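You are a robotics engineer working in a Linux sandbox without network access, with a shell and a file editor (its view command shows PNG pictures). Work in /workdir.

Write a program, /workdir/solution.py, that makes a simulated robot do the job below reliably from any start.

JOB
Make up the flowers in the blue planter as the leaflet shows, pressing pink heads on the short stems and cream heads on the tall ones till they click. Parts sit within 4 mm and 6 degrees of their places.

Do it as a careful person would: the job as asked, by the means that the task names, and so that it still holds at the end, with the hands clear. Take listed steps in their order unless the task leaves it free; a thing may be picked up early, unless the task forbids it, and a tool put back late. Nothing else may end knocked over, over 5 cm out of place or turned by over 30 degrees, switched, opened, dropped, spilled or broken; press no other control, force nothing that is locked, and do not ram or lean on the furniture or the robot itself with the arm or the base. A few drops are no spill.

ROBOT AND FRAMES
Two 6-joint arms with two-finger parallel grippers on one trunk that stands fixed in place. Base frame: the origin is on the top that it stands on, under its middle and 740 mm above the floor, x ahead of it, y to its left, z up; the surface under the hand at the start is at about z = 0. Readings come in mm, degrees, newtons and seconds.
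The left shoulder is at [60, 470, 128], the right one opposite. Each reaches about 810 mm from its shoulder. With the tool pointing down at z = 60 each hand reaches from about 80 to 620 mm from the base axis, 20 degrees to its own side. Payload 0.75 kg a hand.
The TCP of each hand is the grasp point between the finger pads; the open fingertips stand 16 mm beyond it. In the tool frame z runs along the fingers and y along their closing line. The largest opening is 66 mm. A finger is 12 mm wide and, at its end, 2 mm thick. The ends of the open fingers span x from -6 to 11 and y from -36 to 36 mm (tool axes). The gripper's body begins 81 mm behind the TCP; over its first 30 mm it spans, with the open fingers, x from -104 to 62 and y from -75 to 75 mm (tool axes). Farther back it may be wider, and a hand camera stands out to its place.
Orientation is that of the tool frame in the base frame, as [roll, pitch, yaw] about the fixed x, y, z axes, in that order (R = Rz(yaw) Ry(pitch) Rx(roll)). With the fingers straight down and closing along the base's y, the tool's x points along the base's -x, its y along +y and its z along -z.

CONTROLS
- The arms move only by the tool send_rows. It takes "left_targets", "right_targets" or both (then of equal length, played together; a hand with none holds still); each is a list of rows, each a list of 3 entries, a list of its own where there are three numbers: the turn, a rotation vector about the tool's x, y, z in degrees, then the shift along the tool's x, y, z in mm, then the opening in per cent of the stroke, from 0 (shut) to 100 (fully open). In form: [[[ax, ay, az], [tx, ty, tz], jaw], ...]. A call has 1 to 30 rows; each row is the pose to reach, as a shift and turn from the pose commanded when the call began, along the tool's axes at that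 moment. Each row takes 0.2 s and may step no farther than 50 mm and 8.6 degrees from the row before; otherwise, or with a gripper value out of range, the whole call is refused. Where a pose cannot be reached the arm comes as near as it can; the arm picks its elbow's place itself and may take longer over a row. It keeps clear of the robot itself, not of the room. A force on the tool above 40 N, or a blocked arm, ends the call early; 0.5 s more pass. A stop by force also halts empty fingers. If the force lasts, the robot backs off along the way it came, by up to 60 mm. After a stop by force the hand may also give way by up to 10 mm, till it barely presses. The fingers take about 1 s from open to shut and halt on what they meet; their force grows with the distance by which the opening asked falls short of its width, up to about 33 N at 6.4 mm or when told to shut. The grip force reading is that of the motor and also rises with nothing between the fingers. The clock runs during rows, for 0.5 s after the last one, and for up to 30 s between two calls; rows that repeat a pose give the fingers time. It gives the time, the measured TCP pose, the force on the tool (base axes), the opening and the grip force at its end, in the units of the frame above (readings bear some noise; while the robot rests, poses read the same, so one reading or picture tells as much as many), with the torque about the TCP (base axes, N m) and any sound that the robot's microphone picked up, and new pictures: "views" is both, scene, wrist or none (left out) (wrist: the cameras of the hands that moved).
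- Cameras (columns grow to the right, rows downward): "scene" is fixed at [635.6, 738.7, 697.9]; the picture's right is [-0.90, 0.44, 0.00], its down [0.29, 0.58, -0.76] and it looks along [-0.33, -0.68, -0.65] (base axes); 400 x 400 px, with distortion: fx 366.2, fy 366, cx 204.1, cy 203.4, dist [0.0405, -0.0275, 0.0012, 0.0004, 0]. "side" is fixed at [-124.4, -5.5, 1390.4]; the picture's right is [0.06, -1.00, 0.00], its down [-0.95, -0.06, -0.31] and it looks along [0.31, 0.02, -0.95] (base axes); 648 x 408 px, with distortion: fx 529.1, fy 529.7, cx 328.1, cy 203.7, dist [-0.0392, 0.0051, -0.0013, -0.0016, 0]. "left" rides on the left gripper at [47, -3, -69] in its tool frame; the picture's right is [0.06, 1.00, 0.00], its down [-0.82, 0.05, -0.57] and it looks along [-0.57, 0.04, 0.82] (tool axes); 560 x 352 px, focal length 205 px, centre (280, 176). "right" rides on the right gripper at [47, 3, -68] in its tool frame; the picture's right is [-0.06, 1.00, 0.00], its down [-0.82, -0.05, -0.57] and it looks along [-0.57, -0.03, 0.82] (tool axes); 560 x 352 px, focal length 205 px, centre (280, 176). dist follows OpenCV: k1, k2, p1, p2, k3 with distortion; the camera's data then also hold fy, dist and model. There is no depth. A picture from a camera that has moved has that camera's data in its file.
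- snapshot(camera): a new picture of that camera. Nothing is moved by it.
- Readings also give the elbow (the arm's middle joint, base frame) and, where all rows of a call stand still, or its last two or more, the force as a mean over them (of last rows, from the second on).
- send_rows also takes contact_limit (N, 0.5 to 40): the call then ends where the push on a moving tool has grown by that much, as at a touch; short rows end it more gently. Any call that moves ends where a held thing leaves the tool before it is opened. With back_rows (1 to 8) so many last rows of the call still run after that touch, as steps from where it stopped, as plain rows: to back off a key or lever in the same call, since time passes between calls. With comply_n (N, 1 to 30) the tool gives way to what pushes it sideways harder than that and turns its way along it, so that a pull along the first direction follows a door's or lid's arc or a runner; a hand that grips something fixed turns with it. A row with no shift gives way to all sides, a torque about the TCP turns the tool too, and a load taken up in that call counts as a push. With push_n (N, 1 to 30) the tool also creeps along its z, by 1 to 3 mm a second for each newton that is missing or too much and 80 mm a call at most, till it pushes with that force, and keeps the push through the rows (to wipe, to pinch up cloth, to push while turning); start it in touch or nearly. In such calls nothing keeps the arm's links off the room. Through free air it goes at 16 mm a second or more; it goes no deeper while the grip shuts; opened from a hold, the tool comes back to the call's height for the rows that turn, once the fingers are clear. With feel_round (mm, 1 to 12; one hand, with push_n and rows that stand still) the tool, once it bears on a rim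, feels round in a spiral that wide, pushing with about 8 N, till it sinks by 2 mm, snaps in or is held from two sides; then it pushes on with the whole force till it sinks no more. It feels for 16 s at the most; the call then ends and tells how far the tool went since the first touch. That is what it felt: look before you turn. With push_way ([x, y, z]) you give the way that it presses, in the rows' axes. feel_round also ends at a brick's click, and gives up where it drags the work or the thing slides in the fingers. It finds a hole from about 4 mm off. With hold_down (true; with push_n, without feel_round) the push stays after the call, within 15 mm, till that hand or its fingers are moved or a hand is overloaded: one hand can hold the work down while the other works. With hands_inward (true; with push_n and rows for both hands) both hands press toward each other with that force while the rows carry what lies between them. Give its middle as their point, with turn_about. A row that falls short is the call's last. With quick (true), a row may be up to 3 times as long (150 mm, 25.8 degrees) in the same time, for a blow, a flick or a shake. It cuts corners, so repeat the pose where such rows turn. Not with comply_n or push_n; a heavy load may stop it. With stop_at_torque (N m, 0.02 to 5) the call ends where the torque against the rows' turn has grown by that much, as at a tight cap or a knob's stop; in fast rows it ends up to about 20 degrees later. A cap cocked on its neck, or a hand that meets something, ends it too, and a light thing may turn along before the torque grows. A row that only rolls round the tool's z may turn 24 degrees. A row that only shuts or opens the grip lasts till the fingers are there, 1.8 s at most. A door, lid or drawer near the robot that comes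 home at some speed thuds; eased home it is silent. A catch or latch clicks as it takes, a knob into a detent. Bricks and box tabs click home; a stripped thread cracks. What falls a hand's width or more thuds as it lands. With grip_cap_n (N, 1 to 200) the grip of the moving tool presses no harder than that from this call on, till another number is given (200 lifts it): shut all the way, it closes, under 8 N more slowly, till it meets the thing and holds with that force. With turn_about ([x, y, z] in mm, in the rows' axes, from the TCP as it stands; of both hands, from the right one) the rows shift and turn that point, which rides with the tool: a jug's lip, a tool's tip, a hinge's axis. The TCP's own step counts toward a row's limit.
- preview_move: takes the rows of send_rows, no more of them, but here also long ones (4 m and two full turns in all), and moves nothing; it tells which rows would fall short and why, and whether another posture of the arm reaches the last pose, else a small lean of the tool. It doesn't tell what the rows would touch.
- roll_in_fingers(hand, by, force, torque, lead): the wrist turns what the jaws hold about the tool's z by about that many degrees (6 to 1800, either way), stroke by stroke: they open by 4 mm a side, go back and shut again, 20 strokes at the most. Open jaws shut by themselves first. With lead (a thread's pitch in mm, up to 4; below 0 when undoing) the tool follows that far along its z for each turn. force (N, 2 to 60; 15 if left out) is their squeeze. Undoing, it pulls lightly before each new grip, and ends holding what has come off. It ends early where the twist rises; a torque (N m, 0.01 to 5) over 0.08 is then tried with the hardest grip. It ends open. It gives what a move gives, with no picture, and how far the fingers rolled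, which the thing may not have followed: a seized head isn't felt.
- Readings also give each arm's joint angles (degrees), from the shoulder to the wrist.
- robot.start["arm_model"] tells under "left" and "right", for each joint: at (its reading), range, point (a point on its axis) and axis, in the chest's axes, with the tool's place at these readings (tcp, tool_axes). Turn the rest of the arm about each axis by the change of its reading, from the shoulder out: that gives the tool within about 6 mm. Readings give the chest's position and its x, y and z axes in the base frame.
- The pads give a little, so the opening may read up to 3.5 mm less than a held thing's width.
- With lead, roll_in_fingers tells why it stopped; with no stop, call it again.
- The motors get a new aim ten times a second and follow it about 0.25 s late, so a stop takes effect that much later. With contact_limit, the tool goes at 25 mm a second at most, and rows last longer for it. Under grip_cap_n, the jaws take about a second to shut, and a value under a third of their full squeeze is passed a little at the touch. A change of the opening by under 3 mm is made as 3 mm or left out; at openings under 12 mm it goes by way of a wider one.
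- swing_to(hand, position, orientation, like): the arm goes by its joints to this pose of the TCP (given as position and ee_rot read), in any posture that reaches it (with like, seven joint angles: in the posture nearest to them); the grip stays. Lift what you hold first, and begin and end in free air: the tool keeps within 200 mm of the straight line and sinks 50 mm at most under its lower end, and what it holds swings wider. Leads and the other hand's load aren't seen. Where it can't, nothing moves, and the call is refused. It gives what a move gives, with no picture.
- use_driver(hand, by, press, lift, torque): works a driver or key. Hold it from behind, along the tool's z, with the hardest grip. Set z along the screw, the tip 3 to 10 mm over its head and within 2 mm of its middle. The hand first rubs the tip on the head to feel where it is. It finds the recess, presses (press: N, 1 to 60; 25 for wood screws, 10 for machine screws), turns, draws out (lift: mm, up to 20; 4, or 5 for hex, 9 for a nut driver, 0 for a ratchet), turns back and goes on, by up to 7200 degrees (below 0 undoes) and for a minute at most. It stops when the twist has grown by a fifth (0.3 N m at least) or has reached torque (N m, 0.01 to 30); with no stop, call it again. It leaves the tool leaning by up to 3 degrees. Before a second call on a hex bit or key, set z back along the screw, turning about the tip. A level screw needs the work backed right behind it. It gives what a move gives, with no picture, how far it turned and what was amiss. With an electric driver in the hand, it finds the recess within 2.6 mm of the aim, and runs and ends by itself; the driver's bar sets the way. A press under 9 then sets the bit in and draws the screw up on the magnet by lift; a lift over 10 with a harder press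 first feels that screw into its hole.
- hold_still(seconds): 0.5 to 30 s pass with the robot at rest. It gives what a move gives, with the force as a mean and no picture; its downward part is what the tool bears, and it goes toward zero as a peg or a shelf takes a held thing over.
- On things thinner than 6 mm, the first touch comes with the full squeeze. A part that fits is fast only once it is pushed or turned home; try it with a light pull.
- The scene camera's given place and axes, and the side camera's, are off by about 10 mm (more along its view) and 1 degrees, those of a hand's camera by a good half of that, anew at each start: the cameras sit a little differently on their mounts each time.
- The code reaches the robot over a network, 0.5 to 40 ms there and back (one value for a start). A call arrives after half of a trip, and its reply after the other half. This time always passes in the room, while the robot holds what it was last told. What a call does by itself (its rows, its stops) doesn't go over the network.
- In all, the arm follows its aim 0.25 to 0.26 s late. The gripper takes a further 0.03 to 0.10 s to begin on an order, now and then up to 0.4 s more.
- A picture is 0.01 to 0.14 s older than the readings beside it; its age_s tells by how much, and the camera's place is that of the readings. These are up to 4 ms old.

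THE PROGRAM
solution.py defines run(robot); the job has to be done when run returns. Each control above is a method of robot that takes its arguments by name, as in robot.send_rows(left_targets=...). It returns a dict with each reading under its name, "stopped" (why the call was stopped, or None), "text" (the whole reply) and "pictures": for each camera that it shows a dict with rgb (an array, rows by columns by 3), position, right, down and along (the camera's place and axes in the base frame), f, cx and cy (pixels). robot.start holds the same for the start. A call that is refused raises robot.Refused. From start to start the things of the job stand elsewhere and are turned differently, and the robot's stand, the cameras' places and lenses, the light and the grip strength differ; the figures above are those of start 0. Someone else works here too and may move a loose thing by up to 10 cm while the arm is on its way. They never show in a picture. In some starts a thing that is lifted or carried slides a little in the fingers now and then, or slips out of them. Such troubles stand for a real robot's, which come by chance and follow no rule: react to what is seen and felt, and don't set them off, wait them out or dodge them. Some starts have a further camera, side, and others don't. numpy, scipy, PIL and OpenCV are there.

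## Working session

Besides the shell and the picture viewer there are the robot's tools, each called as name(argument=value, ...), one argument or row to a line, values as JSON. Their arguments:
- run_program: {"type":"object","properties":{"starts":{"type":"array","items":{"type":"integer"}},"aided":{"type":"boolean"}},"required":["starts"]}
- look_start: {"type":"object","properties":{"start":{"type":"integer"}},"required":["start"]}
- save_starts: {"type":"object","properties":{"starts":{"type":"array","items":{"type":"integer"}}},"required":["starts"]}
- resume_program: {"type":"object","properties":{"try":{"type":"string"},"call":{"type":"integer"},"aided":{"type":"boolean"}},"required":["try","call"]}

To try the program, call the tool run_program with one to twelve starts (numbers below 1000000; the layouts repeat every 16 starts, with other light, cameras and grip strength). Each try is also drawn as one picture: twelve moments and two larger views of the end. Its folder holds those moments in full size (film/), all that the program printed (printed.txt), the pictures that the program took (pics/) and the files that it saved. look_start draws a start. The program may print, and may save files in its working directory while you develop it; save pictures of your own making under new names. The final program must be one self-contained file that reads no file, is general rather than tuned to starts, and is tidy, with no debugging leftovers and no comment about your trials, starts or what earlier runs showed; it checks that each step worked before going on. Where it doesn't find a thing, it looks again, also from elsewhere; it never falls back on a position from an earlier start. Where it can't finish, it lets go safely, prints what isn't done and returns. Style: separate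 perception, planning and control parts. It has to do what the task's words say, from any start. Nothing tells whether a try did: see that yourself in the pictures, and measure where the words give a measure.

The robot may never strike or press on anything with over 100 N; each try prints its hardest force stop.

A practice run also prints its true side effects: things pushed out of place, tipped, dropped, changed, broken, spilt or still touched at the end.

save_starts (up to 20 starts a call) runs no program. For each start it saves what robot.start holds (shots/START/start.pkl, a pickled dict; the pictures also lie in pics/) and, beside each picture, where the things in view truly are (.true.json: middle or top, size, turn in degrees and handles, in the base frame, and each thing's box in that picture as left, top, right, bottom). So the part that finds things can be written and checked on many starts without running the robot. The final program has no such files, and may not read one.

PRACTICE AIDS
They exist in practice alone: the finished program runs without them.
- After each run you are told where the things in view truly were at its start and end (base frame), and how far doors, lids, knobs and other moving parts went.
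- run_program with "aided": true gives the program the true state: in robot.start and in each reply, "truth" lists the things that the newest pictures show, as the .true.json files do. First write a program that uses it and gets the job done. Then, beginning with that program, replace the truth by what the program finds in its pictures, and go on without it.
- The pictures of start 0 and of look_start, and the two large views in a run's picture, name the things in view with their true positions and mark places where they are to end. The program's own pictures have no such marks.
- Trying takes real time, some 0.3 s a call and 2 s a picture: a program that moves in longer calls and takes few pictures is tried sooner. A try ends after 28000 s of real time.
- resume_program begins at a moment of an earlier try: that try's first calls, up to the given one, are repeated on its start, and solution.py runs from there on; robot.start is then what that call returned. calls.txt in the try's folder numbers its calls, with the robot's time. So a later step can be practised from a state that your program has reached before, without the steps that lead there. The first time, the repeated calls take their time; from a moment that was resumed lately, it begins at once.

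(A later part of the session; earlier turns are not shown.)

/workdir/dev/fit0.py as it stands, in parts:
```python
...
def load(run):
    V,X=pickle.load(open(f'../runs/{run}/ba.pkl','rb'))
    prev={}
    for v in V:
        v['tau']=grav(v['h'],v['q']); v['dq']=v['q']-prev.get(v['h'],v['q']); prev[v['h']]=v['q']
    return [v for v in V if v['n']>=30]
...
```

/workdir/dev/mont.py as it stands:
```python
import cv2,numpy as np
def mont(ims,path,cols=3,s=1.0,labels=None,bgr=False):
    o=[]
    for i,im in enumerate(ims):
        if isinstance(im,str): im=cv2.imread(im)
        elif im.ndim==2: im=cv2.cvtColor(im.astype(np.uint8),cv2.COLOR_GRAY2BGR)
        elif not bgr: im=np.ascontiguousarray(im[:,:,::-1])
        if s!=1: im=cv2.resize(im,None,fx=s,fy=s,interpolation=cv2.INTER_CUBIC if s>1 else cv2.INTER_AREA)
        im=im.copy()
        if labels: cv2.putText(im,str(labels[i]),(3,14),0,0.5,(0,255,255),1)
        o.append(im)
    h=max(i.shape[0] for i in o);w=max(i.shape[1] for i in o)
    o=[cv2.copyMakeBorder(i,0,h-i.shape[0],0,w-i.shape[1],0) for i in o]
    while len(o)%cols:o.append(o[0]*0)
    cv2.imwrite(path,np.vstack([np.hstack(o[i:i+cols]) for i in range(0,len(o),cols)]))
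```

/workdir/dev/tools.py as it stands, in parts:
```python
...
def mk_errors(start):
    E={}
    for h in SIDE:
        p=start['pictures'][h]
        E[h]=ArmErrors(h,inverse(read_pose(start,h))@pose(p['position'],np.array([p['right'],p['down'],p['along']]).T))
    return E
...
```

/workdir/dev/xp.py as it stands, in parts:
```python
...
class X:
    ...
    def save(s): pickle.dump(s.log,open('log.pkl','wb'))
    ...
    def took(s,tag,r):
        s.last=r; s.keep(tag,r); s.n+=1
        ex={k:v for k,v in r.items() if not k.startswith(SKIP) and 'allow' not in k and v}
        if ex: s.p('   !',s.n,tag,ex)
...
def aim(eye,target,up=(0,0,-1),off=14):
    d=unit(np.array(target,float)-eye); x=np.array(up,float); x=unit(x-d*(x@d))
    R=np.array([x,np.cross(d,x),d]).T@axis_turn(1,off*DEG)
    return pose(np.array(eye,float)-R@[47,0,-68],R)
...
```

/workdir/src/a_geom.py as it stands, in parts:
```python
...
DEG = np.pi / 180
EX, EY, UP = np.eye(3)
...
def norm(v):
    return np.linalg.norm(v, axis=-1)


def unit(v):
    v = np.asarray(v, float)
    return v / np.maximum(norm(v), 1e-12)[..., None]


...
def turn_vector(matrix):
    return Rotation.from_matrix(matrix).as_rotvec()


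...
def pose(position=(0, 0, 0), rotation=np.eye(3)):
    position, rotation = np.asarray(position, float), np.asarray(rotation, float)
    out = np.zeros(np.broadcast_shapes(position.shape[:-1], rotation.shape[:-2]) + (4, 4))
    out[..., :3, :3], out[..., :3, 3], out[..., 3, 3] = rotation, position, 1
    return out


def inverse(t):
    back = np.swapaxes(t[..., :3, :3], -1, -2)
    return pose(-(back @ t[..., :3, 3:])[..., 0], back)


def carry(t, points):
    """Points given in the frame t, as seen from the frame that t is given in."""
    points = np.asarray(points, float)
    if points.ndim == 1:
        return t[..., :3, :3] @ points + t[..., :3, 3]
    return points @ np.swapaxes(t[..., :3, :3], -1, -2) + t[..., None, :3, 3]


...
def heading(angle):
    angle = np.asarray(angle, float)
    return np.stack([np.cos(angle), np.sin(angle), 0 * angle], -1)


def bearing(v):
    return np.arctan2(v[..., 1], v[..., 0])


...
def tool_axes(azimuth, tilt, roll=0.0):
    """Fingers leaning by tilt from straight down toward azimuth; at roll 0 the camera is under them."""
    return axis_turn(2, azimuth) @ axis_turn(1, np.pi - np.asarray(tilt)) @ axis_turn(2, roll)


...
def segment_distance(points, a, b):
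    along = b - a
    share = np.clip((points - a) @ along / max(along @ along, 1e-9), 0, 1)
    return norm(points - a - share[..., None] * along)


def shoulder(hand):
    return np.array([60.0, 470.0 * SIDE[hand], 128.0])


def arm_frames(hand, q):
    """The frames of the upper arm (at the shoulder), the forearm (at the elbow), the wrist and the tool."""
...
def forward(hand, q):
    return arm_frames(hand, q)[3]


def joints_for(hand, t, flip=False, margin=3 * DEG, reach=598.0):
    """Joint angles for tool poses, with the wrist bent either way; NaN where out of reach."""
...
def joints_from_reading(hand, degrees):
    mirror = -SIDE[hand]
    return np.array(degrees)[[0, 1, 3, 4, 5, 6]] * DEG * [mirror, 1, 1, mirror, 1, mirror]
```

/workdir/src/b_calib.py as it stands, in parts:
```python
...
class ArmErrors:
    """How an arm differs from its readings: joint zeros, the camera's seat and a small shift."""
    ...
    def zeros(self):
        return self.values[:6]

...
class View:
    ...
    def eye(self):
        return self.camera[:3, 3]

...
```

View /workdir/v/a.png

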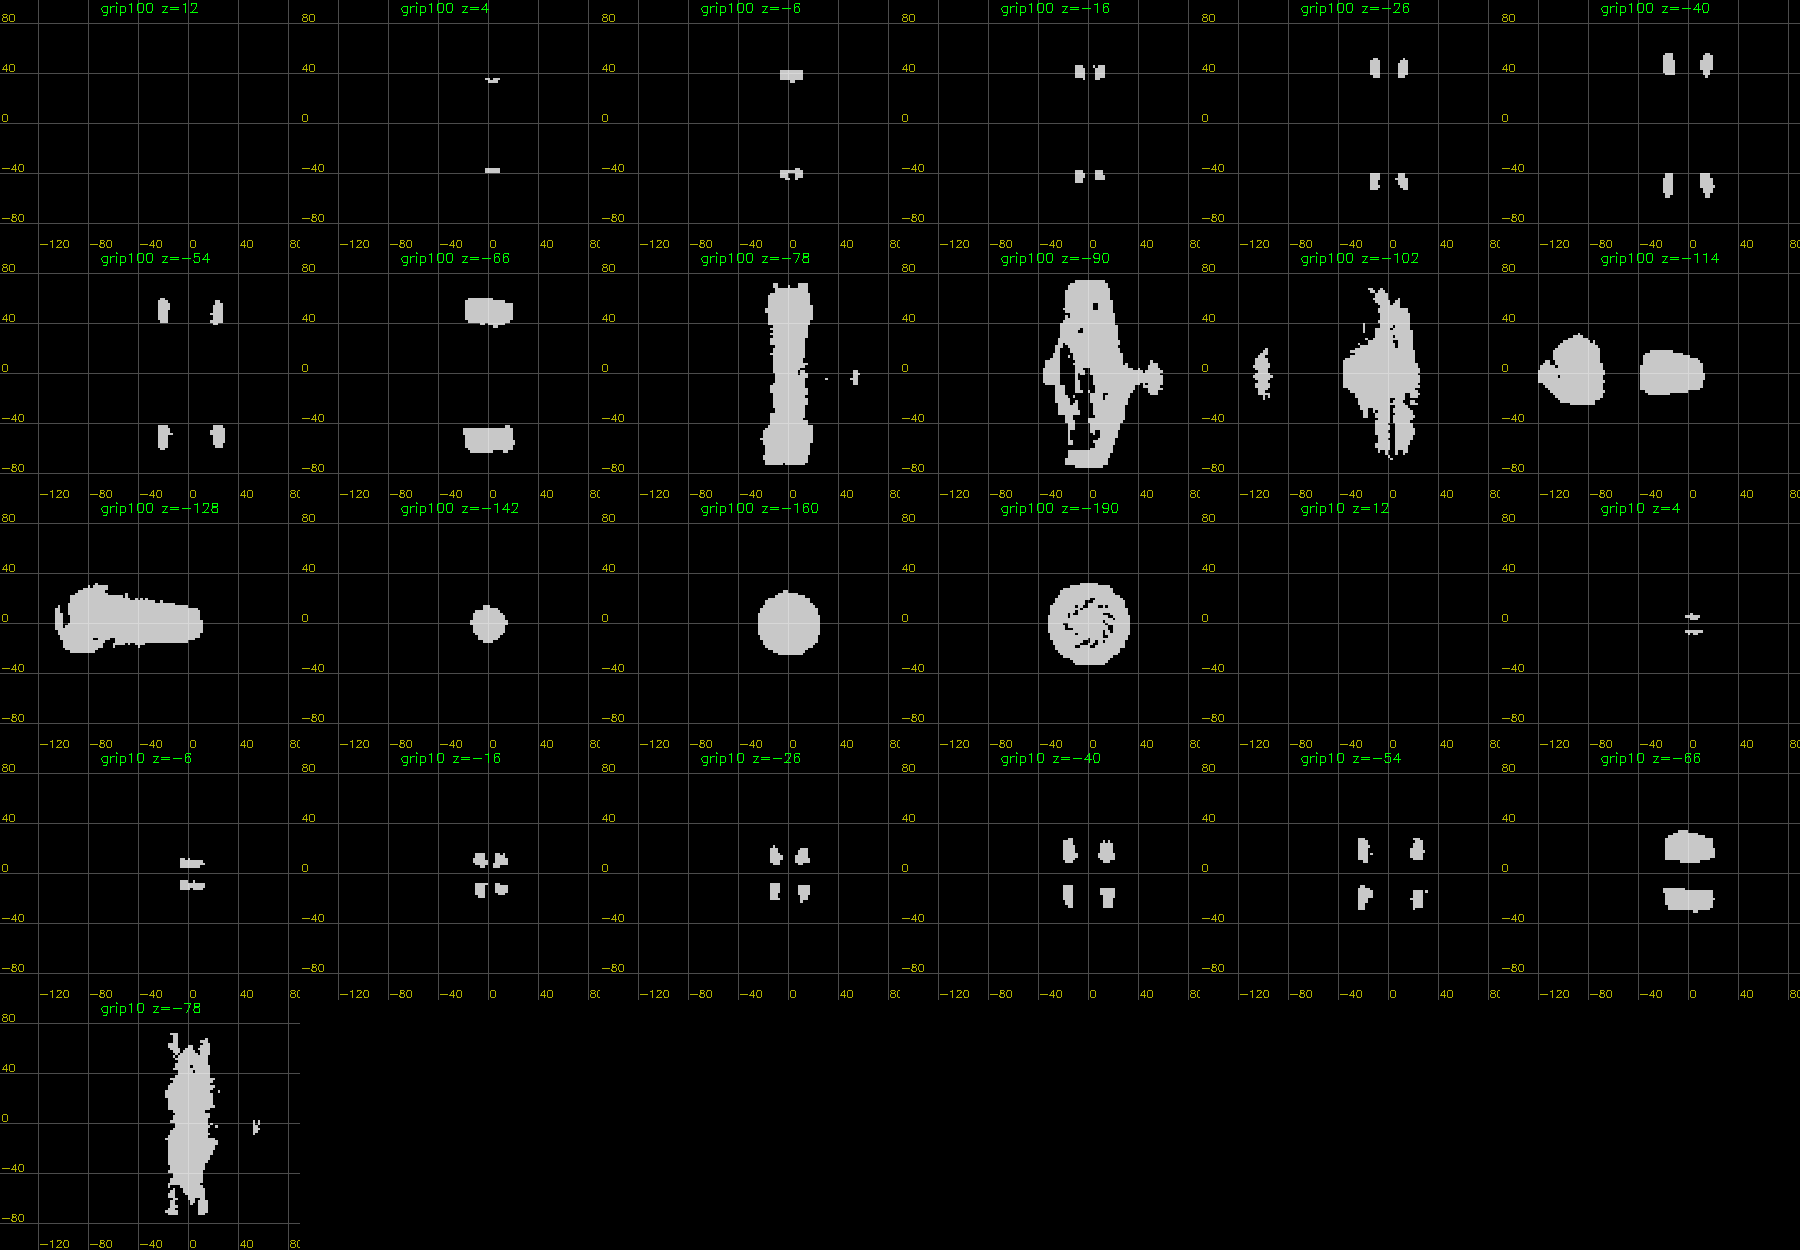

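```bash
cd /workdir && cat >> src/a_geom.py <<'E'


# Cross-sections of a finger: z, lowest x, highest x, and its two faces' distances from the pad.
FINGER = np.array([[13.5, -3, 9, 0, 3], [9, -4, 9, 0, 4], [4, -5, 10, 0, 5.5], [-2, -7, 11, 0, 8],
                   [-9, -10, 12, 0, 11], [-17, -13, 14, 1, 15], [-27, -17, 17, 1, 20],
                   [-39, -21, 22, 2, 25], [-53, -27, 28, 3, 30], [-67, -24, 24, 3, 32]])
# Balls (x, y, z, radius) that cover the gripper's body, the forearm and the upper arm.
PALM = np.array([[x, y, -90, 19] for x in (-6, 7) for y in range(-60, 61, 20)]
                + [[-24, 0, -98, 21], [32, 0, -90, 14], [50, 0, -84, 15], [-92, 3, -120, 34], [-55, 0, -122, 25],
                   [-22, 0, -122, 24], [0, 0, -130, 24], [0, 0, -162, 31], [0, 0, -200, 44]], float)
FOREARM = np.array([[0, 0, z, 40] for z in range(0, 280, 38)], float)
UPPER_ARM = np.array([[0, 0, z, 42] for z in range(60, 301, 40)] + [[45, 0, 300, 48]], float)


def finger_balls(opening):
    balls = []
    for z, low, high, inner, outer in FINGER:
        radius = (outer - inner) / 2
        for x in np.linspace(low + radius, high - radius, 3 if z > -20 else 2 + (z < -45)):
            balls += [[x, side * (opening / 2 + inner + radius), z, radius * 1.12] for side in (-1, 1)]
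    return np.array(balls)


def arm_balls(hand, q, opening, load=np.zeros((0, 4))):
    """Centres and radii of balls that cover an arm: fingers first, the load (tool frame) last."""
    upper, fore, _, tool = arm_frames(hand, q)
    groups = ((tool, finger_balls(opening)), (tool, PALM), (fore, FOREARM), (upper, UPPER_ARM), (tool, load))
    return (np.concatenate([carry(frame, balls[:, :3]) for frame, balls in groups], -2),
            np.concatenate([balls[:, 3] for _, balls in groups]))
E
cat > solution.py <<'E'
import sys; sys.path.insert(0,'/workdir/dev')
from xp import *
def run(robot):
    x=X(robot)
    try: go(x)
    finally: x.save()
def go(x):
    rng=np.random.default_rng(0); out=[]
    x.go('right',pose([330,-430,300],tool_axes(0,10*DEG))); x.swing('right')
    h='left'
    x.go(h,pose([330,300,230],tool_axes(-30*DEG,10*DEG))); x.swing(h)
    while len(out)<520:
        k=len(out)
        if k<300: p=shoulder(h)*[1,1,0]+heading(rng.uniform(-100,30)*DEG)*rng.uniform(120,380)+UP*rng.uniform(20,200)
        elif k<430: p=np.array([rng.uniform(20,200),rng.uniform(-120,140),rng.uniform(20,300)])
        else: p=np.array([rng.uniform(250,420),rng.uniform(-330,-150),rng.uniform(200,400)])
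        T=pose(p,tool_axes(bearing(p-shoulder(h))+rng.uniform(-90,90)*DEG,rng.uniform(0,80)*DEG,rng.choice([0,0,rng.uniform(-150,150)])*DEG))
        q=joints_for(h,T)
        if not np.isfinite(q).all() or abs(q[3])>150*DEG or abs(q[5])>150*DEG: continue
        q0=x.q(h); P=forward(h,q0+(q-q0)*np.linspace(.2,1,5)[:,None]); D=inverse(x.cmd[h])@P
        r=x.r.preview_move(left_targets=[[(turn_vector(d[:3,:3])/DEG).tolist(),d[:3,3].tolist(),100] for d in D])
        out.append((q,r['text']))
    pickle.dump((out,x.q('right')),open('prev.pkl','wb'))
E
```

```text
(no output)
```

run_program(
  starts=[0],
  aided=true,
)

```text
start 0: the program ran to its end; ended at 22 s after 524 calls; force stops 0; side effects: none; picture: runs/014_start0/film.png
truly, at the start (base frame, mm): blue stoneware planter middle [212.0, 35.0, 22.0], turned -92.0 degrees; drilled oak block middle [437.0, 46.0, 25.0], turned -91.0 degrees; leaf sprig middle [250.0, -300.0, 26.0], turned 5.0 degrees; leaf sprig middle [344.0, -43.0, 26.0], turned 87.0 degrees; leaf sprig middle [541.0, -31.0, 26.0], turned -13.0 degrees; leaf sprig middle [550.0, -167.0, 26.0], turned -177.0 degrees; short flower stem middle [393.0, -172.0, 73.0], turned -86.0 degrees; short flower stem middle [398.0, -237.0, 73.0], turned -86.0 degrees; short flower stem middle [403.0, -303.0, 73.0], turned -86.0 degrees; tall flower stem middle [448.0, -137.0, 97.0], turned -86.0 degrees; tall flower stem middle [453.0, -203.0, 97.0], turned -86.0 degrees; tall flower stem middle [458.0, -268.0, 97.0], turned -86.0 degrees; tall flower stem middle [463.0, -333.0, 97.0], turned -86.0 degrees; pink flower head middle [171.0, 300.0, 20.0], turned 136.0 degrees; pink flower head middle [366.0, 465.0, 30.0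], turned 89.0 degrees; pink flower head middle [433.0, 474.0, 30.0], turned 81.0 degrees
truly, at the end (base frame, mm): blue stoneware planter middle [212.0, 35.0, 22.0], turned -92.0 degrees; drilled oak block middle [437.0, 46.0, 25.0], turned -91.0 degrees; leaf sprig middle [250.0, -300.0, 26.0], turned 5.0 degrees; leaf sprig middle [344.0, -43.0, 26.0], turned 87.0 degrees; leaf sprig middle [541.0, -31.0, 26.0], turned -13.0 degrees; leaf sprig middle [550.0, -167.0, 26.0], turned -177.0 degrees; short flower stem middle [393.0, -172.0, 73.0], turned -86.0 degrees; short flower stem middle [398.0, -237.0, 73.0], turned -86.0 degrees; short flower stem middle [403.0, -303.0, 73.0], turned -86.0 degrees; tall flower stem middle [448.0, -137.0, 97.0], turned -86.0 degrees; tall flower stem middle [453.0, -203.0, 97.0], turned -86.0 degrees; tall flower stem middle [458.0, -268.0, 97.0], turned -86.0 degrees; tall flower stem middle [463.0, -333.0, 97.0], turned -86.0 degrees; pink flower head middle [171.0, 300.0, 20.0], turned 136.0 degrees; pink flower head middle [366.0, 465.0, 30.0], turned 89.0 degrees; pink flower head middle [433.0, 474.0, 30.0], turned 81.0 degrees
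```

```bash
cd /workdir/dev && cat > t6.py <<'E'
from tools import *
import re,collections
out,qr=pickle.load(open('../runs/014_start0/prev.pkl','rb'))
print(collections.Counter(re.sub(r'[\d.]+','#',t)[:170] for q,t in out).most_common(8))
h='left';nf=len(finger_balls(66));nh=nf+len(PALM)
Cr,Rr=arm_balls('right',qr,66)
rows=[]
for q,t in out:
    C,R=arm_balls(h,q,66); up=arm_frames(h,q)[0]
    s=shoulder(h)
    base=(segment_distance(C[:nh],s*[1,1,0],s)-R[:nh]).min()
    upper=(segment_distance(C[:nh],s,carry(up,np.array([0,0,300.])))-R[:nh]).min()
    pole=(segment_distance(C,np.zeros(3),np.array([0,0,500.]))-R).min()
    oth=(norm(C[:,None]-Cr)-R[:,None]-Rr).min()
    last=re.findall(r'row 5: ([^;]*); short by ([\d.]+)',t)
    rows.append((base,upper,pole,oth,q[2]/DEG,q[4]/DEG,float(last[0][1]) if last else 0,'body' in t or 'other' in t, 'row 5' in t or '5 (' in t))
A=np.array(rows,float)
for name,sl,col in (('base',slice(0,300),0),('upper',slice(0,300),1),('q3',slice(0,300),4),('pole',slice(300,430),2),('other',slice(430,520),3)):
    a=A[sl];o=np.argsort(a[:,col]*(-1 if name=='q3' else 1))
    print(name,' '.join(('*' if a[i,7] else '')+'%d'%a[i,col] for i in o[:110]))
E
python3 t6.py
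```

```text
[('every row is in reach', 445), ("left hand would fall short: row # (row #: the arm would meet the robot's body; short by # mm and # degrees; no clear posture reaches the last pose from here; it does with", 27), ("left hand would fall short: row # (row #: the arm would meet the robot's body; short by # mm and # degrees; no clear posture reaches the last pose from here)", 21), ('left hand would fall short: row # (row #: joint # at its end (# is at the shoulder); short by # mm and # degrees; another posture of the arm reaches the last pose)', 12), ("left hand would fall short: row #, # (row #: the arm would meet the robot's body; short by # mm and # degrees; no clear posture reaches the last pose from here)", 5), ('left hand would fall short: row #, # (row #: joint # at its end (# is at the shoulder); short by # mm and # degrees; another posture of the arm reaches the last pose)', 4), ('left hand would fall short: row #, # (row #: joint # at its end (# is at the shoulder); short by # mm and # degrees; no clear posture reaches the last pose from here)', 2), ('left hand would fall short: row # (row #: joint # at its end (# is at the shoulder); short by # mm and # degrees; no clear posture reaches the last pose from here; it doe', 1)]
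base *-1 *8 *9 *19 *19 *23 *24 25 *31 *33 *41 *45 *45 *48 *49 *50 51 *52 *53 *53 *54 *56 58 59 63 *64 65 *65 65 *66 66 *67 *68 *69 *71 71 71 *71 *72 73 *74 75 *76 *77 77 78 *78 79 *80 82 82 83 84 *86 87 89 91 91 92 93 93 *93 *94 *95 97 *99 102 102 102 102 103 104 104 104 104 105 105 106 107 107 107 111 112 112 112 113 114 115 115 116 117 118 118 119 120 120 120 121 121 121 122 122 122 123 123 124 *124 125 125 125
upper *-8 *2 *8 18 *23 *24 *25 *31 *31 *32 *36 *45 *45 *46 *46 *47 *47 *48 50 *54 *56 *57 58 59 63 63 *65 65 65 *66 66 *67 *68 *69 *69 *71 *73 73 73 *73 *74 74 *76 *77 77 78 *78 79 82 *82 82 83 84 84 *86 87 91 91 92 92 93 *93 *95 *95 *98 102 102 102 102 102 103 104 104 104 104 105 105 107 107 107 109 111 112 112 113 114 115 115 115 116 116 117 118 118 118 119 119 120 121 121 122 122 123 123 123 123 124 125 125 126
q3 *174 *173 *172 171 *170 170 *170 *170 168 *168 *168 *168 168 *168 *168 168 *167 *167 *167 167 *166 *166 *165 *165 165 165 *164 *163 162 162 *162 *162 *162 162 162 161 161 161 161 161 *160 *160 *160 160 159 159 159 *159 159 158 158 *158 *158 *158 157 *157 157 *157 157 *157 157 157 156 *156 155 155 155 155 155 154 154 *154 154 *154 154 153 153 *153 153 153 153 *153 153 *152 152 151 151 151 151 151 150 150 150 149 149 149 149 149 148 148 148 147 147 147 147 147 147 147 146 146
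pole -31 *-26 -22 *-20 *-19 -18 *-17 *-16 *-14 -13 -12 *-10 -7 *-7 *-6 *-6 -5 *-3 *-3 *-1 *0 1 6 6 6 6 7 *7 *8 *8 11 11 11 12 13 *13 15 15 17 18 23 24 25 *26 26 26 *27 31 31 33 36 37 38 *39 39 40 41 44 45 45 49 50 *50 50 51 54 55 55 59 60 60 60 61 63 64 64 65 68 69 70 71 71 72 73 75 76 76 77 80 80 81 82 83 84 84 86 92 97 97 98 98 100 103 104 106 106 107 107 108 108
other 112 113 133 134 135 138 143 144 146 149 149 149 150 151 151 153 153 155 155 155 157 157 159 161 163 166 166 167 168 168 169 169 169 170 171 172 174 176 180 181 181 181 182 183 183 184 185 185 186 187 187 187 187 188 189 190 190 191 191 192 192 192 193 193 194 194 195 196 197 197 198 198 198 200 201 201 201 202 202 202 203 204 208 209 209 211 212 218 220 224
```

```bash
cd /workdir/dev && cat >> t6.py <<'E'
for i,(q,t) in enumerate(out):
    C,R=arm_balls(h,q,66)
    if A[i,7] and 300<=i<430:
        d=norm(C[:,:2])-R; k=d.argmin(); print('pole',d[k].round(),C[k].round(),R[k],A[i,6],A[i,:2].round(),'minz',(C[:,2]-R).min().round())
    if A[i,7] and i<300 and A[i,0]>80:
        d=norm(C[:nh,:2]-shoulder(h)[:2])-R[:nh]; k=d.argmin(); print('base',d[k].round(),C[k].round(),R[k],A[i,6],(q/DEG).round(),'minz',(C[:,2]-R).min().round())
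    if not A[i,7] and 300<=i<430 and A[i,2]<10:
        d=norm(C[:,:2])-R; k=d.argmin(); print('   free',d[k].round(),C[k].round(),R[k])
E
python3 t6.py | tail -n +7
```

```text
base 125.0 [ 73. 312. 104.] 34.0 0.0 [-109.   14.  143.   71.   68.  126.] minz -4.0
base 179.0 [246. 347. 240.] 44.0 5.0 [ -34.  -12.  143.  -83.   17. -114.] minz 85.0
base 162.0 [230. 567. 111.] 34.0 17.0 [ 48.   1. 140. -80.  64. -96.] minz 72.0
base 100.0 [193. 455. 251.] 34.0 1.0 [   4.  -15.  134.  -49.   93. -145.] minz 140.0
base 86.0 [ 89. 353. 136.] 34.0 0.0 [-115.  -23.  158.   83.   55.  116.] minz 81.0
base 158.0 [230. 559. 128.] 34.0 11.0 [  22.   -3.  136.  -33.   53. -117.] minz 17.0
base 90.0 [184. 460. 177.] 34.0 2.0 [  11.  -14.  144.  -63.   88. -111.] minz 126.0
base 94.0 [ 68. 343. 127.] 34.0 0.0 [-135.    0.  161.   92.   63.  124.] minz 20.0
base 112.0 [ 95. 328. 221.] 34.0 4.0 [-75. -23. 134.  25.  62. 149.] minz 113.0
base 95.0 [ 46. 356. 122.] 19.0 4.0 [-82. -23. 154. -13.  47.  82.] minz 19.0
base 148.0 [-50. 313. 142.] 44.0 0.0 [-125.    5.  154.  112.   63.  126.] minz 33.0
base 188.0 [240. 340.  60.] 34.0 13.0 [-56.  16. 138.  93.  77.  80.] minz 26.0
base 103.0 [ 34. 336. 232.] 34.0 5.0 [-98. -22. 134.  41.  91. 122.] minz 142.0
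base 237.0 [ 27. 201. 177.] 34.0 13.0 [-100.   10.  112.   53.   92.  115.] minz 118.0
base 61.0 [165. 459. 235.] 44.0 19.0 [ -6. -40. 163.  16.  46. -54.] minz 28.0
base 141.0 [223. 405. 159.] 34.0 5.0 [  -1.    9.  138.  -76.   87. -126.] minz 66.0
base 69.0 [ 98. 364. 228.] 44.0 15.0 [-70. -36. 163.   7.  37. -45.] minz 16.0
pole -4.0 [ 18.  12. 250.] 25.0 57.0 [381. 310.] minz 100.0
pole -7.0 [  0. -12. 143.] 19.0 127.0 [467. 303.] minz 50.0
pole -4.0 [  6. -14. 117.] 19.0 106.0 [429. 316.] minz 53.0
pole -18.0 [  1.   1. 355.] 19.0 13.0 [397. 314.] minz 146.0
pole 9.0 [  7. -27. 137.] 19.0 42.0 [426. 316.] minz 43.0
   free 6.0 [ 39.  10. 183.] 34.0
   free 1.0 [ 40. -22. 212.] 44.0
   free 7.0 [ 22.   1. 271.] 15.120000000000001
   free 6.0 [ -6.  25. 336.] 19.0
pole -0.0 [ 18.  -6. 231.] 19.0 12.0 [458. 289.] minz 135.0
pole -8.0 [-18. -14. 139.] 31.0 65.0 [417. 316.] minz 8.0
pole -16.0 [  3.  28. 303.] 44.0 12.0 [422. 316.] minz 102.0
   free -31.0 [  2. -13. 297.] 44.0
pole 26.0 [ 44.  41. 369.] 34.0 65.0 [459. 311.] minz 144.0
pole 50.0 [ 47.  50. 133.] 19.0 13.0 [279. 272.] minz 17.0
pole -6.0 [ -2.   0. 100.] 7.840000000000001 49.0 [334. 290.] minz 65.0
   free -22.0 [-21.  -6. 355.] 44.0
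pole 13.0 [ -9.  31. 169.] 19.0 8.0 [308. 283.] minz 82.0
   free -5.0 [-11.  37. 304.] 44.0
pole -20.0 [  5.   0. 158.] 25.0 95.0 [393. 286.] minz 31.0
   free -19.0 [ 23. -11. 242.] 44.0
pole -1.0 [  5.   8. 111.] 10.64 34.0 [401. 314.] minz 66.0
pole -15.0 [  4.  -2. 117.] 19.0 117.0 [369. 305.] minz 4.0
   free 7.0 [ 46.   4. 376.] 40.0
   free -14.0 [  2.   5. 310.] 19.0
pole 39.0 [ 73.   9. 172.] 34.0 13.0 [305. 273.] minz -0.0
pole -11.0 [ -0.  -8. 226.] 19.0 80.0 [424. 316.] minz 102.0
pole 9.0 [10.  4. 37.] 1.6800000000000002 44.0 [384. 312.] minz 27.0
   free 7.0 [ 51.  -2. 379.] 44.0
pole 28.0 [ -6. -42. 104.] 15.120000000000001 134.0 [488. 290.] minz 46.0
   free -13.0 [ 31.   2. 443.] 44.0
pole -26.0 [ -4.   3. 324.] 31.0 9.0 [423. 289.] minz 141.0
   free -8.0 [-22. -14.  90.] 34.0
pole -20.0 [-20.   2. 192.] 40.0 53.0 [479. 267.] minz 69.0
pole 8.0 [ 27.   3. 125.] 19.0 16.0 [400. 314.] minz 20.0
```

```bash
cd /workdir/dev && cat >> t6.py <<'E'
print('----')
o=[]
for i,(q,t) in enumerate(out[:300]):
    if A[i,0]<80 or 'at its end' in t: continue
    up,fo,wr,T=arm_frames(h,q); H=carry(T,np.array([[-92,3,-120.]]))
    o.append((segment_distance(H,fo[:3,3],wr[:3,3])[0],segment_distance(H,shoulder(h),fo[:3,3])[0],A[i,7],A[i,6],A[i,0],q,t))
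o.sort(key=lambda a:a[0])
print(' '.join(('*' if a[2] else '')+'%d/%d'%a[:2] for a in o[:50]))
for a in o:
    if a[2]: print(int(a[0]),int(a[1]),a[3],int(a[4]),(a[5]/DEG).round(),a[6][28:60])
E
python3 t6.py | sed -n '/----/,$p'
```

```text
----
82/175 92/188 94/195 97/235 97/223 98/217 101/241 101/192 105/249 106/257 106/212 106/239 108/212 109/203 109/263 110/191 110/265 110/263 111/263 111/272 112/263 112/225 112/214 112/215 113/218 113/257 114/274 115/224 115/259 115/217 115/179 116/276 117/210 118/199 118/272 118/257 119/246 119/198 119/292 119/293 119/259 119/228 120/194 120/283 120/249 120/248 120/293 120/276 121/233 121/308
121 224 4.0 95 [-82. -23. 154. -13.  47.  82.] row 5 (row 5: the arm would meet
121 208 19.0 80 [ -6. -40. 163.  16.  46. -54.] row 5 (row 5: the arm would meet
121 216 15.0 94 [-70. -36. 163.   7.  37. -45.] row 5 (row 5: the arm would meet
```

```bash
cd /workdir/dev && python3 - <<'E'
from tools import *
out,qr=pickle.load(open('../runs/014_start0/prev.pkl','rb'))
for q,t in out:
    if 'at its end' in t: print((q/DEG).round(),t[28:120])
s=pickle.load(open('../shots/0/start.pkl','rb'))
for h in SIDE: print([j['range'] for j in s['arm_model'][h]['joints']] if 'joints' in s['arm_model'][h] else s['arm_model'][h])
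E
```

```text
[-109.   14.  143.   71.   68.  126.] row 4, 5 (row 4: joint 6 at its end (1 is at the shoulder); short by 13.0 mm and 80.0 degree
[  66.  -33.  158.  -33.   75. -142.] row 4, 5 (row 4: joint 6 at its end (1 is at the shoulder); short by 10.0 mm and 66.0 degree
[ -34.  -12.  143.  -83.   17. -114.] row 5 (row 5: joint 6 at its end (1 is at the shoulder); short by 5.0 mm and 23.0 degrees; a
[ 48.   1. 140. -80.  64. -96.] row 5 (row 5: joint 6 at its end (1 is at the shoulder); short by 17.0 mm and 60.0 degrees; 
[   4.  -15.  134.  -49.   93. -145.] row 5 (row 5: joint 6 at its end (1 is at the shoulder); short by 1.0 mm and 42.0 degrees; a
[-115.  -23.  158.   83.   55.  116.] row 4, 5 (row 4: joint 6 at its end (1 is at the shoulder); short by 11.0 mm and 56.0 degree
[-38. -52. 170.  68.  58. 149.] row 5 (row 5: joint 6 at its end (1 is at the shoulder); short by 2.0 mm and 17.0 degrees; n
[  22.   -3.  136.  -33.   53. -117.] row 5 (row 5: joint 6 at its end (1 is at the shoulder); short by 11.0 mm and 64.0 degrees; 
[  11.  -14.  144.  -63.   88. -111.] row 5 (row 5: joint 6 at its end (1 is at the shoulder); short by 2.0 mm and 66.0 degrees; a
[-135.    0.  161.   92.   63.  124.] row 4, 5 (row 4: joint 6 at its end (1 is at the shoulder); short by 14.0 mm and 59.0 degree
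[-75. -23. 134.  25.  62. 149.] row 5 (row 5: joint 6 at its end (1 is at the shoulder); short by 4.0 mm and 31.0 degrees; a
[-125.    5.  154.  112.   63.  126.] row 4, 5 (row 4: joint 6 at its end (1 is at the shoulder); short by 20.0 mm and 55.0 degree
[-56.  16. 138.  93.  77.  80.] row 5 (row 5: joint 4 at its end (1 is at the shoulder); short by 13.0 mm and 88.0 degrees; 
[-98. -22. 134.  41.  91. 122.] row 5 (row 5: joint 6 at its end (1 is at the shoulder); short by 5.0 mm and 60.0 degrees; a
[-100.   10.  112.   53.   92.  115.] row 5 (row 5: joint 6 at its end (1 is at the shoulder); short by 13.0 mm and 71.0 degrees; 
[  -1.    9.  138.  -76.   87. -126.] row 5 (row 5: joint 6 at its end (1 is at the shoulder); short by 5.0 mm and 63.0 degrees; a
[-96.   1.  96.  17.  28. 123.] row 5 (row 5: joint 6 at its end (1 is at the shoulder); short by 13.0 mm and 28.0 degrees; 
[-87.  10. 117.   2.  42. 132.] row 5 (row 5: joint 6 at its end (1 is at the shoulder); short by 13.0 mm and 47.0 degrees; 
[-106.   61.   43.   71.   94.  143.] row 4, 5 (row 4: joint 6 at its end (1 is at the shoulder); short by 33.0 mm and 80.0 degree
{'at': [55.94, 45.33, 0.0, 18.25, 0.02, 116.73, 55.85], 'range': [[-175.0, 175.0], [-104.0, 70.0], [0.0, 0.0], [2.0, 178.0], [-175.0, 175.0], [-105.0, 126.0], [-175.0, 175.0]], 'point': [[60.0, 470.0, -48.0], [60.0, 470.0, 0.0], [60.0, 470.0, 0.0], [203.0, 258.6, 168.6], [303.3, 110.2, 257.6], [353.4, 36.0, 302.0], [353.1, 36.4, 197.3]], 'axis': [[0.0, 0.0, -1.0], [0.8284, 0.5601, 0.0], [0.0, 0.0, 0.0], [0.8284, 0.5601, 0.0], [-0.5016, 0.7419, -0.4449], [0.8285, 0.56, -0.0004], [0.0034, -0.0044, 1.0]], 'slides': [False, False, False, False, False, False, False], 'tcp': [352.8, 36.9, 102.3], 'tool_axes': [[-1.0, 0.0009, 0.0026], [0.0009, 1.0, 0.0044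], [-0.0026, 0.0044, -1.0]]}
{'at': [29.21, -2.15, 0.0, 87.64, -0.02, 95.04, 29.03], 'range': [[-175.0, 175.0], [-104.0, 70.0], [0.0, 0.0], [2.0, 178.0], [-175.0, 175.0], [-105.0, 126.0], [-175.0, 175.0]], 'point': [[60.0, -470.0, -48.0], [60.0, -470.0, 0.0], [60.0, -470.0, 0.0], [102.1, -446.5, 302.1], [276.1, -349.2, 317.8], [363.1, -300.5, 325.7], [362.3, -301.0, 220.9]], 'axis': [[0.0, 0.0, 1.0], [-0.488, 0.8728, 0.0], [0.0, 0.0, 0.0], [-0.488, 0.8728, 0.0], [0.8701, 0.4865, 0.0787], [-0.488, 0.8728, -0.0003], [-0.0079, -0.0047, -1.0]], 'slides': [False, False, False, False, False, False, False], 'tcp': [361.6, -301.5, 125.9], 'tool_axes': [[-1.0, -0.0023, 0.0071], [-0.0024, 1.0, -0.0047], [-0.0071, -0.0047, -1.0]]}
```

```bash
cd /workdir/dev && cat > survey_opt.py <<'E'
from tools import *
rng=np.random.default_rng(1)
E=mk_errors(pickle.load(open('../shots/0/start.pkl','rb')))
N=60000
p=np.c_[rng.uniform(100,520,N),rng.uniform(90,560,N),rng.uniform(290,380,N)]
T=pose(p,tool_axes(rng.uniform(-np.pi,np.pi,N),rng.uniform(0,50,N)*DEG,rng.uniform(-np.pi,np.pi,N)))
q=joints_for('left',T,False,25*DEG,585); ok=np.isfinite(q).all(1)&(q[:,4]>25*DEG)&(abs(q[:,3])<80*DEG)&(abs(q[:,5])<125*DEG)&(q[:,2]<135*DEG); q=q[ok]
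C,R=arm_balls('left',q,66);nh=len(finger_balls(66))+len(PALM)
ok=((C[:,:nh,2]-R[:nh]).min(1)>290)&((C[...,1]-R).min(1)>35)&((C[...,1]+R).max(1)<680)&((norm(C[...,:2])-R).min(1)>100)&((norm(C[:,:nh,:2]-[60,470])-R[:nh]).min(1)>90)
q=q[ok][:3000];print(len(q))
M=np.array([-1,1,1,-1,1,-1])
g=np.stack(np.meshgrid(np.arange(-20,770,50.),np.arange(-600,601,50.),[20.],indexing='ij'),-1).reshape(-1,3)
g=g[(norm(abs(g[:,:2])-[60,470])>130)]
imp=1+2*((g[:,0]>100)&(g[:,0]<620)&(abs(g[:,1])<520))
def info(h,q):
    cam=forward(h,q)@E['left'].given_mount
    loc=np.einsum('nji,nmj->nmi',cam[:,:3,:3],g[None]-cam[:,None,:3,3]); u=204.7*loc[...,0]/loc[...,2]; v=176+204.7*loc[...,1]/loc[...,2]
    vis=(loc[...,2]>0)&(abs(u)<265)&(v>8)&((v<120+abs(u)*.12)|((abs(u)<55)&(v<330)))
    d=g[None]-cam[:,None,:3,3];r=unit(d);w=vis*(np.minimum(1,420/norm(d))**3)*(r[...,2]<-.42)
    return w[...,None,None]*(np.eye(3)-r[...,:,None]*r[...,None,:])
I=(info('left',q)+info('right',q*M)).astype(np.float32)
# calibration information from synthetic features
F=np.r_[np.c_[rng.uniform(150,600,25),rng.uniform(-600,500,25),rng.uniform(0,50,25)],np.c_[rng.uniform(560,680,20),rng.uniform(-150,250,20),rng.uniform(20,220,20)]]
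def jac(q):
    e=ArmErrors('left',E['left'].given_mount)
    def pr(x,F):
        e.values=x*ArmErrors.SPREAD; cam=forward('left',q+e.zeros)@e.mount
        loc=np.einsum('nji,nmj->nmi',cam[:,:3,:3],F[None]-cam[:,None,:3,3]); return 204.7*loc[...,:2]/loc[...,2:],loc[...,2]
    b,z=pr(np.zeros(15),F);u,v=b[...,0],b[...,1]+176
    vis=(z>0)&(z<700)&(abs(u)<265)&(v>8)&((v<120+abs(u)*.12)|((abs(u)<55)&(v<330)))
    A=np.stack([(pr(np.eye(15)[i]*1e-3,F)[0]-b)/1e-3 for i in range(12)],-1)*vis[...,None,None]
    B=np.stack([(pr(np.zeros(15),F+np.eye(3)[i]*.01)[0]-b)/.01 for i in range(3)],-1)*vis[...,None,None]
    return np.einsum('nmki,nmkj->nij',A,A),np.einsum('nmki,nmkj->nmij',A,B),np.einsum('nmki,nmkj->nmij',B,B)
AA,AB,BB=jac(q)
def score(sel):
    S=I[sel].sum(0)+I+.03*np.eye(3,dtype=np.float32)
    cov=(np.log(np.linalg.det(S))*imp).sum(1)/imp.sum()
    ab=AB[sel].sum(0)+AB;H=AA[sel].sum(0)+AA-np.einsum('nmik,nmkj->nij',ab,np.linalg.solve(BB[sel].sum(0)+BB+1e-4*np.eye(3),np.swapaxes(ab,-1,-2)))+np.eye(12)
    return cov+np.linalg.slogdet(H)[1]/12*1.5
sel=[]
for k in range(14): sel.append(int(score(sel).argmax()))
for it in range(2):
    for k in range(14):
        s=score(sel[:k]+sel[k+1:]); sel[k]=int(s.argmax())
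    print(s.max())
Q=np.round(q[sel]/DEG)
# order
best=None
for t in range(300):
    o=list(rng.permutation(14)); cost=lambda o:sum(abs((Q[a]-Q[b])*[2,2,2,1,1,1]).max() for a,b in zip(o,o[1:]))+abs(Q[o[0]]-[-45,0,80,0,95,-45]).max()
    imp_=True
    while imp_:
        imp_=False
        for i in range(13):
            for j in range(i+1,14):
                n=o[:i]+o[i:j+1][::-1]+o[j+1:]
                if cost(n)<cost(o):o=n;imp_=True
    if best is None or cost(o)<best[0]:best=cost(o),o
    if t>25:break
Q=Q[best[1]];print(best[0],Q.astype(int).tolist())
for a,b in zip(Q,Q[1:]):
    C,R=arm_balls('left',(a+(b-a)*np.linspace(0,1,20)[:,None])*DEG,66); print(forward('left',a*DEG)[:3,3].round(),(C[:,:nh,2]-R[:nh]).min().round(),(C[...,1]-R).min().round(),(norm(C[...,:2])-R).min().round())
n=(np.trace(I[sel],axis1=-1,axis2=-2)>0).sum(0)
im=np.zeros((16,25),int); im[((g[:,0]+20)/50).round().astype(int),((g[:,1]+600)/50).round().astype(int)]=n; print(im[::-1,::-1])
E
time python3 survey_opt.py
```

```text
3000
11.956460751584345
11.956460751584345
1014.0 [[-112, -34, 111, 40, 92, -70], [-96, -29, 100, 22, 94, -93], [-57, -24, 105, -39, 70, -106], [-23, 9, 74, -44, 82, -123], [-22, 25, 51, -50, 99, -78], [46, -24, 108, -47, 92, -111], [15, -26, 109, -45, 100, -69], [35, -40, 113, -35, 89, 15], [14, -25, 97, 3, 101, 124], [4, 7, 60, 2, 97, 81], [-32, 14, 58, -24, 87, 78], [-69, 3, 71, 41, 101, 97], [-68, -16, 92, 25, 77, 121], [-33, -39, 112, 15, 78, 120]]
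[103. 235. 327.] 308.0 173.0 186.0
[109. 226. 338.] 286.0 105.0 171.0
[135. 138. 340.] 295.0 95.0 171.0
[419. 168. 313.] 295.0 118.0 408.0
[442. 153. 316.] 295.0 118.0 341.0
[331. 540. 322.] 297.0 340.0 341.0
[292. 388. 318.] 288.0 317.0 331.0
[282. 486. 328.] 293.0 317.0 331.0
[288. 537. 320.] 302.0 377.0 402.0
[486. 507. 344.] 301.0 100.0 372.0
[426. 145. 327.] 285.0 62.0 176.0
[312. 172. 354.] 326.0 77.0 176.0
[268. 174. 345.] 294.0 119.0 210.0
[[ 2  4  5  6  6  7  6  7  8  8  8  7  7  7  8  8  8  8  7  7  7  7  4  4  2]
 [ 2  5  6  7  7  7  9  8 10  9  8  8  8  9 10  9  8  9  9  8  8  7  6  3  2]
 [ 3  4  7  7  8  8  9  9 11 11 11 10  8 10 10 11  9  9  9 10  9  9  8  3  3]
 [ 3  5  8  9  9  9 10 10 12 12 12 12 12 12 12 12 10 10  9 10  9  9  8  7  6]
 [ 3  7  9 10 10  8 10 10 12 12 12 12 12 12 12 12 11 10 11 12 11 11  9  8  6]
 [ 5  7 10 11 12 10  9  9 11 10  9  8  8  9  9 11 11 10 11 11 12 11 11  9  5]
 [ 6  9 11 11 12 11 11 10  9  9  9  8  8  8  9  9 10 11 12 12 11 12 11  8  7]
 [ 6  7 11 12 11 12 10 10 10  9  9  9  8  8  9  9 10 11 11  9 10 12 10  9  7]
 [ 6  8  9 10 11 12 10 12 12 11 10 10  9  8 10 10 11 12 10 10  9  9 10  9  7]
 [ 5  7 10  8  8 11 10 11 12 12 11 10 11 11 11 11 12 11  9  9  8  7  7  6  6]
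 [ 5  5  5  7  7  9  8 10 12 11 12 11  9 11 11 12 11 12  7  6  6  6  5  4  3]
 [ 3  3  0  0  5  5  7  8 10 12 12 11  9 10 11 12 11  9  7  8  5  0  0  2  2]
 [ 2  0  0  0  0  4  5  7  9 10 11 11  6  8  9 10 10  7  6  4  0  0  0  0  2]
 [ 1  0  0  0  0  0  4  5  8  8 11  9  4  6  9  9  7  7  6  0  0  0  0  0  1]
 [ 1  0  0  0  0  0  4  6  6  8  8  7  5  4  6  6  7  6  6  0  0  0  0  0  1]
 [ 1  0  0  0  0  0  3  3  4  5  6  5  3  2  4  5  4  4  3  0  0  0  0  0  1]]
real	0m24.713s
user	0m22.683s
sys	0m2.181s
```

```bash
cd /workdir && df -h /workdir | tail -1; du -sh runs; cat > solution.py <<'E'
import sys; sys.path.insert(0,'/workdir/dev')
from xp import *
SURVEY=np.array([[-112, -34, 111, 40, 92, -70], [-96, -29, 100, 22, 94, -93], [-57, -24, 105, -39, 70, -106], [-23, 9, 74, -44, 82, -123], [-22, 25, 51, -50, 99, -78], [46, -24, 108, -47, 92, -111], [15, -26, 109, -45, 100, -69], [35, -40, 113, -35, 89, 15], [14, -25, 97, 3, 101, 124], [4, 7, 60, 2, 97, 81], [-32, 14, 58, -24, 87, 78], [-69, 3, 71, 41, 101, 97], [-68, -16, 92, 25, 77, 121], [-33, -39, 112, 15, 78, 120]])[::-1]*DEG
M={'left':np.ones(6),'right':np.array([-1,1,1,-1,1,-1])}
def run(robot):
    x=X(robot)
    try: go(x)
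    finally: x.save()
def both(x,Q,tag,hold=2,**kw):
    q0={h:x.aim[h] for h in SIDE}; n=1
    while True:
        t=np.arange(n+1)/n; t=t-np.sin(2*np.pi*t)/(2*np.pi)*.6
        P={h:forward(h,q0[h]+(Q[h]-q0[h])*t[:,None]) for h in SIDE}
        if all(g[0]<45 and g[1]<8.3*DEG for h in SIDE for g in map(pose_gap,P[h],P[h][1:])): break
        n+=1
    P={h:np.array(list(P[h][1:])+[P[h][-1]]*hold) for h in SIDE}
    for i in range(0,n+hold,30):
        a={h+'_targets':[[(turn_vector(d[:3,:3])/DEG).tolist(),d[:3,3].tolist(),100] for d in inverse(x.cmd[h])@P[h][i:i+30]] for h in SIDE}
        r=x.r.send_rows(**a,**(kw if i+30>=n+hold else {}))
        for h in SIDE: x.cmd[h]=P[h][i:i+30][-1]
        x.took(tag if i+30>=n+hold else 'part',r); x.log[-1]['aim']=Q; x.log[-1]['from']=q0
    x.aim=dict(Q)
def go(x):
    for h in SIDE: x.swing(h)
    x.aim={h:joints_for(h,x.cmd[h],False,0,607) for h in SIDE}
    x.p(x.aim)
    both(x,{h:x.aim[h]-np.array([0,14,-4,0,0,0])*DEG for h in SIDE},'up',0)
    for q in SURVEY:
        both(x,{h:q*M[h] for h in SIDE},'survey',views='wrist')
    for q in ([-45,-30,100,0,60,0],[-45,0,70,0,60,0],[-35,20,50,0,40,0],[-25,38,28,0,30,0]):
        q=np.array(q)*DEG
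        both(x,{h:q*M[h] for h in SIDE},'ext')
        for d in (-2,-2,-2,2,2,2):
            q=q+np.array([.5,1,1,1,1,1])*d*DEG
            both(x,{h:q*M[h] for h in SIDE},'fric',1)
E
python3 - <<'E'
import sys; sys.path.insert(0,'/workdir/dev')
from tools import *
for s in range(16):
    st=pickle.load(open(f'/workdir/shots/{s}/start.pkl','rb'));o=[]
    for h in SIDE:
        q=joints_from_reading(h,st[h+'_joint angles']); a=q-np.array([0,14,-4,0,0,0])*DEG; b=np.array([-33,-39,112,15,78,120])*DEG*(1 if h=='left' else np.array([-1,1,1,-1,1,-1]))
        C,R=arm_balls(h,a+(b-a)*np.linspace(0,1,20)[:,None],66)
        o.append((st[h+'_position'],(q/DEG).round().tolist(),int((C[:,:70,2]-R[:70]).min())))
    print(s,o)
E
```

```text
/dev/vda        252G  1.9G   80G   3% /
496M	runs
0 [([352.8, 37.0, 230.3], [-56.0, 45.0, 18.0, -0.0, 117.0, -56.0], 294), ([361.5, -301.5, 254.1], [29.0, -2.0, 88.0, 0.0, 95.0, 29.0], 288)]
1 [([329.2, 132.3, 228.9], [-51.0, 15.0, 70.0, -0.0, 96.0, -51.0], 287), ([315.4, -161.8, 230.2], [50.0, 8.0, 79.0, 0.0, 93.0, 50.0], 280)]
2 [([290.1, 13.9, 227.3], [-63.0, 38.0, 33.0, -0.0, 110.0, -63.0], 294), ([345.4, -312.8, 301.1], [29.0, -4.0, 81.0, -0.0, 104.0, 29.0], 294)]
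3 [([350.2, 54.2, 227.9], [-55.0, 36.0, 36.0, -0.0, 108.0, -55.0], 294), ([338.5, -245.6, 274.7], [39.0, 1.0, 80.0, 0.0, 100.0, 39.0], 293)]
4 [([370.1, 286.1, 230.0], [-31.0, 1.0, 89.0, 0.0, 91.0, -31.0], 272), ([342.2, -92.0, 228.1], [53.0, 25.0, 56.0, 0.0, 101.0, 53.0], 294)]
5 [([308.6, 174.6, 272.3], [-50.0, 7.0, 73.0, -0.0, 101.0, -50.0], 294), ([341.2, -95.7, 229.0], [53.0, 24.0, 57.0, 0.0, 100.0, 53.0], 294)]
6 [([319.3, 154.1, 229.8], [-51.0, 10.0, 77.0, -0.0, 94.0, -50.0], 282), ([333.5, -119.8, 229.5], [52.0, 18.0, 66.0, 0.0, 97.0, 52.0], 290)]
7 [([344.4, 83.9, 252.1], [-54.0, 28.0, 44.0, -0.0, 108.0, -54.0], 294), ([353.7, -223.4, 229.6], [40.0, 5.0, 84.0, 0.0, 92.0, 40.0], 276)]
8 [([396.6, 470.3, 261.7], [0.0, -4.0, 88.0, -0.0, 96.0, 0.0], 290), ([304.8, -396.0, 266.7], [17.0, -19.0, 102.0, 0.0, 97.0, 17.0], 279)]
9 [([337.1, 110.4, 228.2], [-52.0, 20.0, 62.0, 0.0, 98.0, -52.0], 292), ([312.1, -167.5, 259.9], [50.0, 8.0, 74.0, 0.0, 99.0, 50.0], 294)]
10 [([290.0, 11.9, 227.3], [-63.0, 38.0, 32.0, -0.0, 111.0, -63.0], 294), ([272.1, -226.6, 329.8], [49.0, -4.0, 74.0, 0.0, 110.0, 49.0], 294)]
11 [([396.3, 469.9, 272.3], [-0.0, -3.0, 86.0, 0.0, 99.0, -0.0], 292), ([263.2, -370.3, 278.3], [26.0, -24.0, 104.0, 0.0, 100.0, 26.0], 281)]
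12 [([290.8, 4.2, 236.8], [-64.0, 45.0, 17.0, -0.0, 118.0, -64.0], 294), ([259.4, -328.6, 332.6], [35.0, -18.0, 89.0, 0.0, 110.0, 35.0], 294)]
13 [([320.6, 151.8, 286.3], [-51.0, 13.0, 62.0, -0.0, 106.0, -51.0], 294), ([329.5, -715.3, 222.6], [-42.0, 2.0, 88.0, -0.0, 92.0, -42.0], 265)]
14 [([342.5, 90.1, 234.1], [-53.0, 26.0, 53.0, -0.0, 103.0, -53.0], 294), ([313.3, -165.0, 236.5], [50.0, 8.0, 79.0, 0.0, 94.0, 50.0], 285)]
15 [([289.2, 26.5, 228.0], [-63.0, 33.0, 42.0, -0.0, 106.0, -63.0], 294), ([396.4, -469.5, 226.1], [0.0, -4.0, 95.0, -0.0, 89.0, 0.0], 264)]
```

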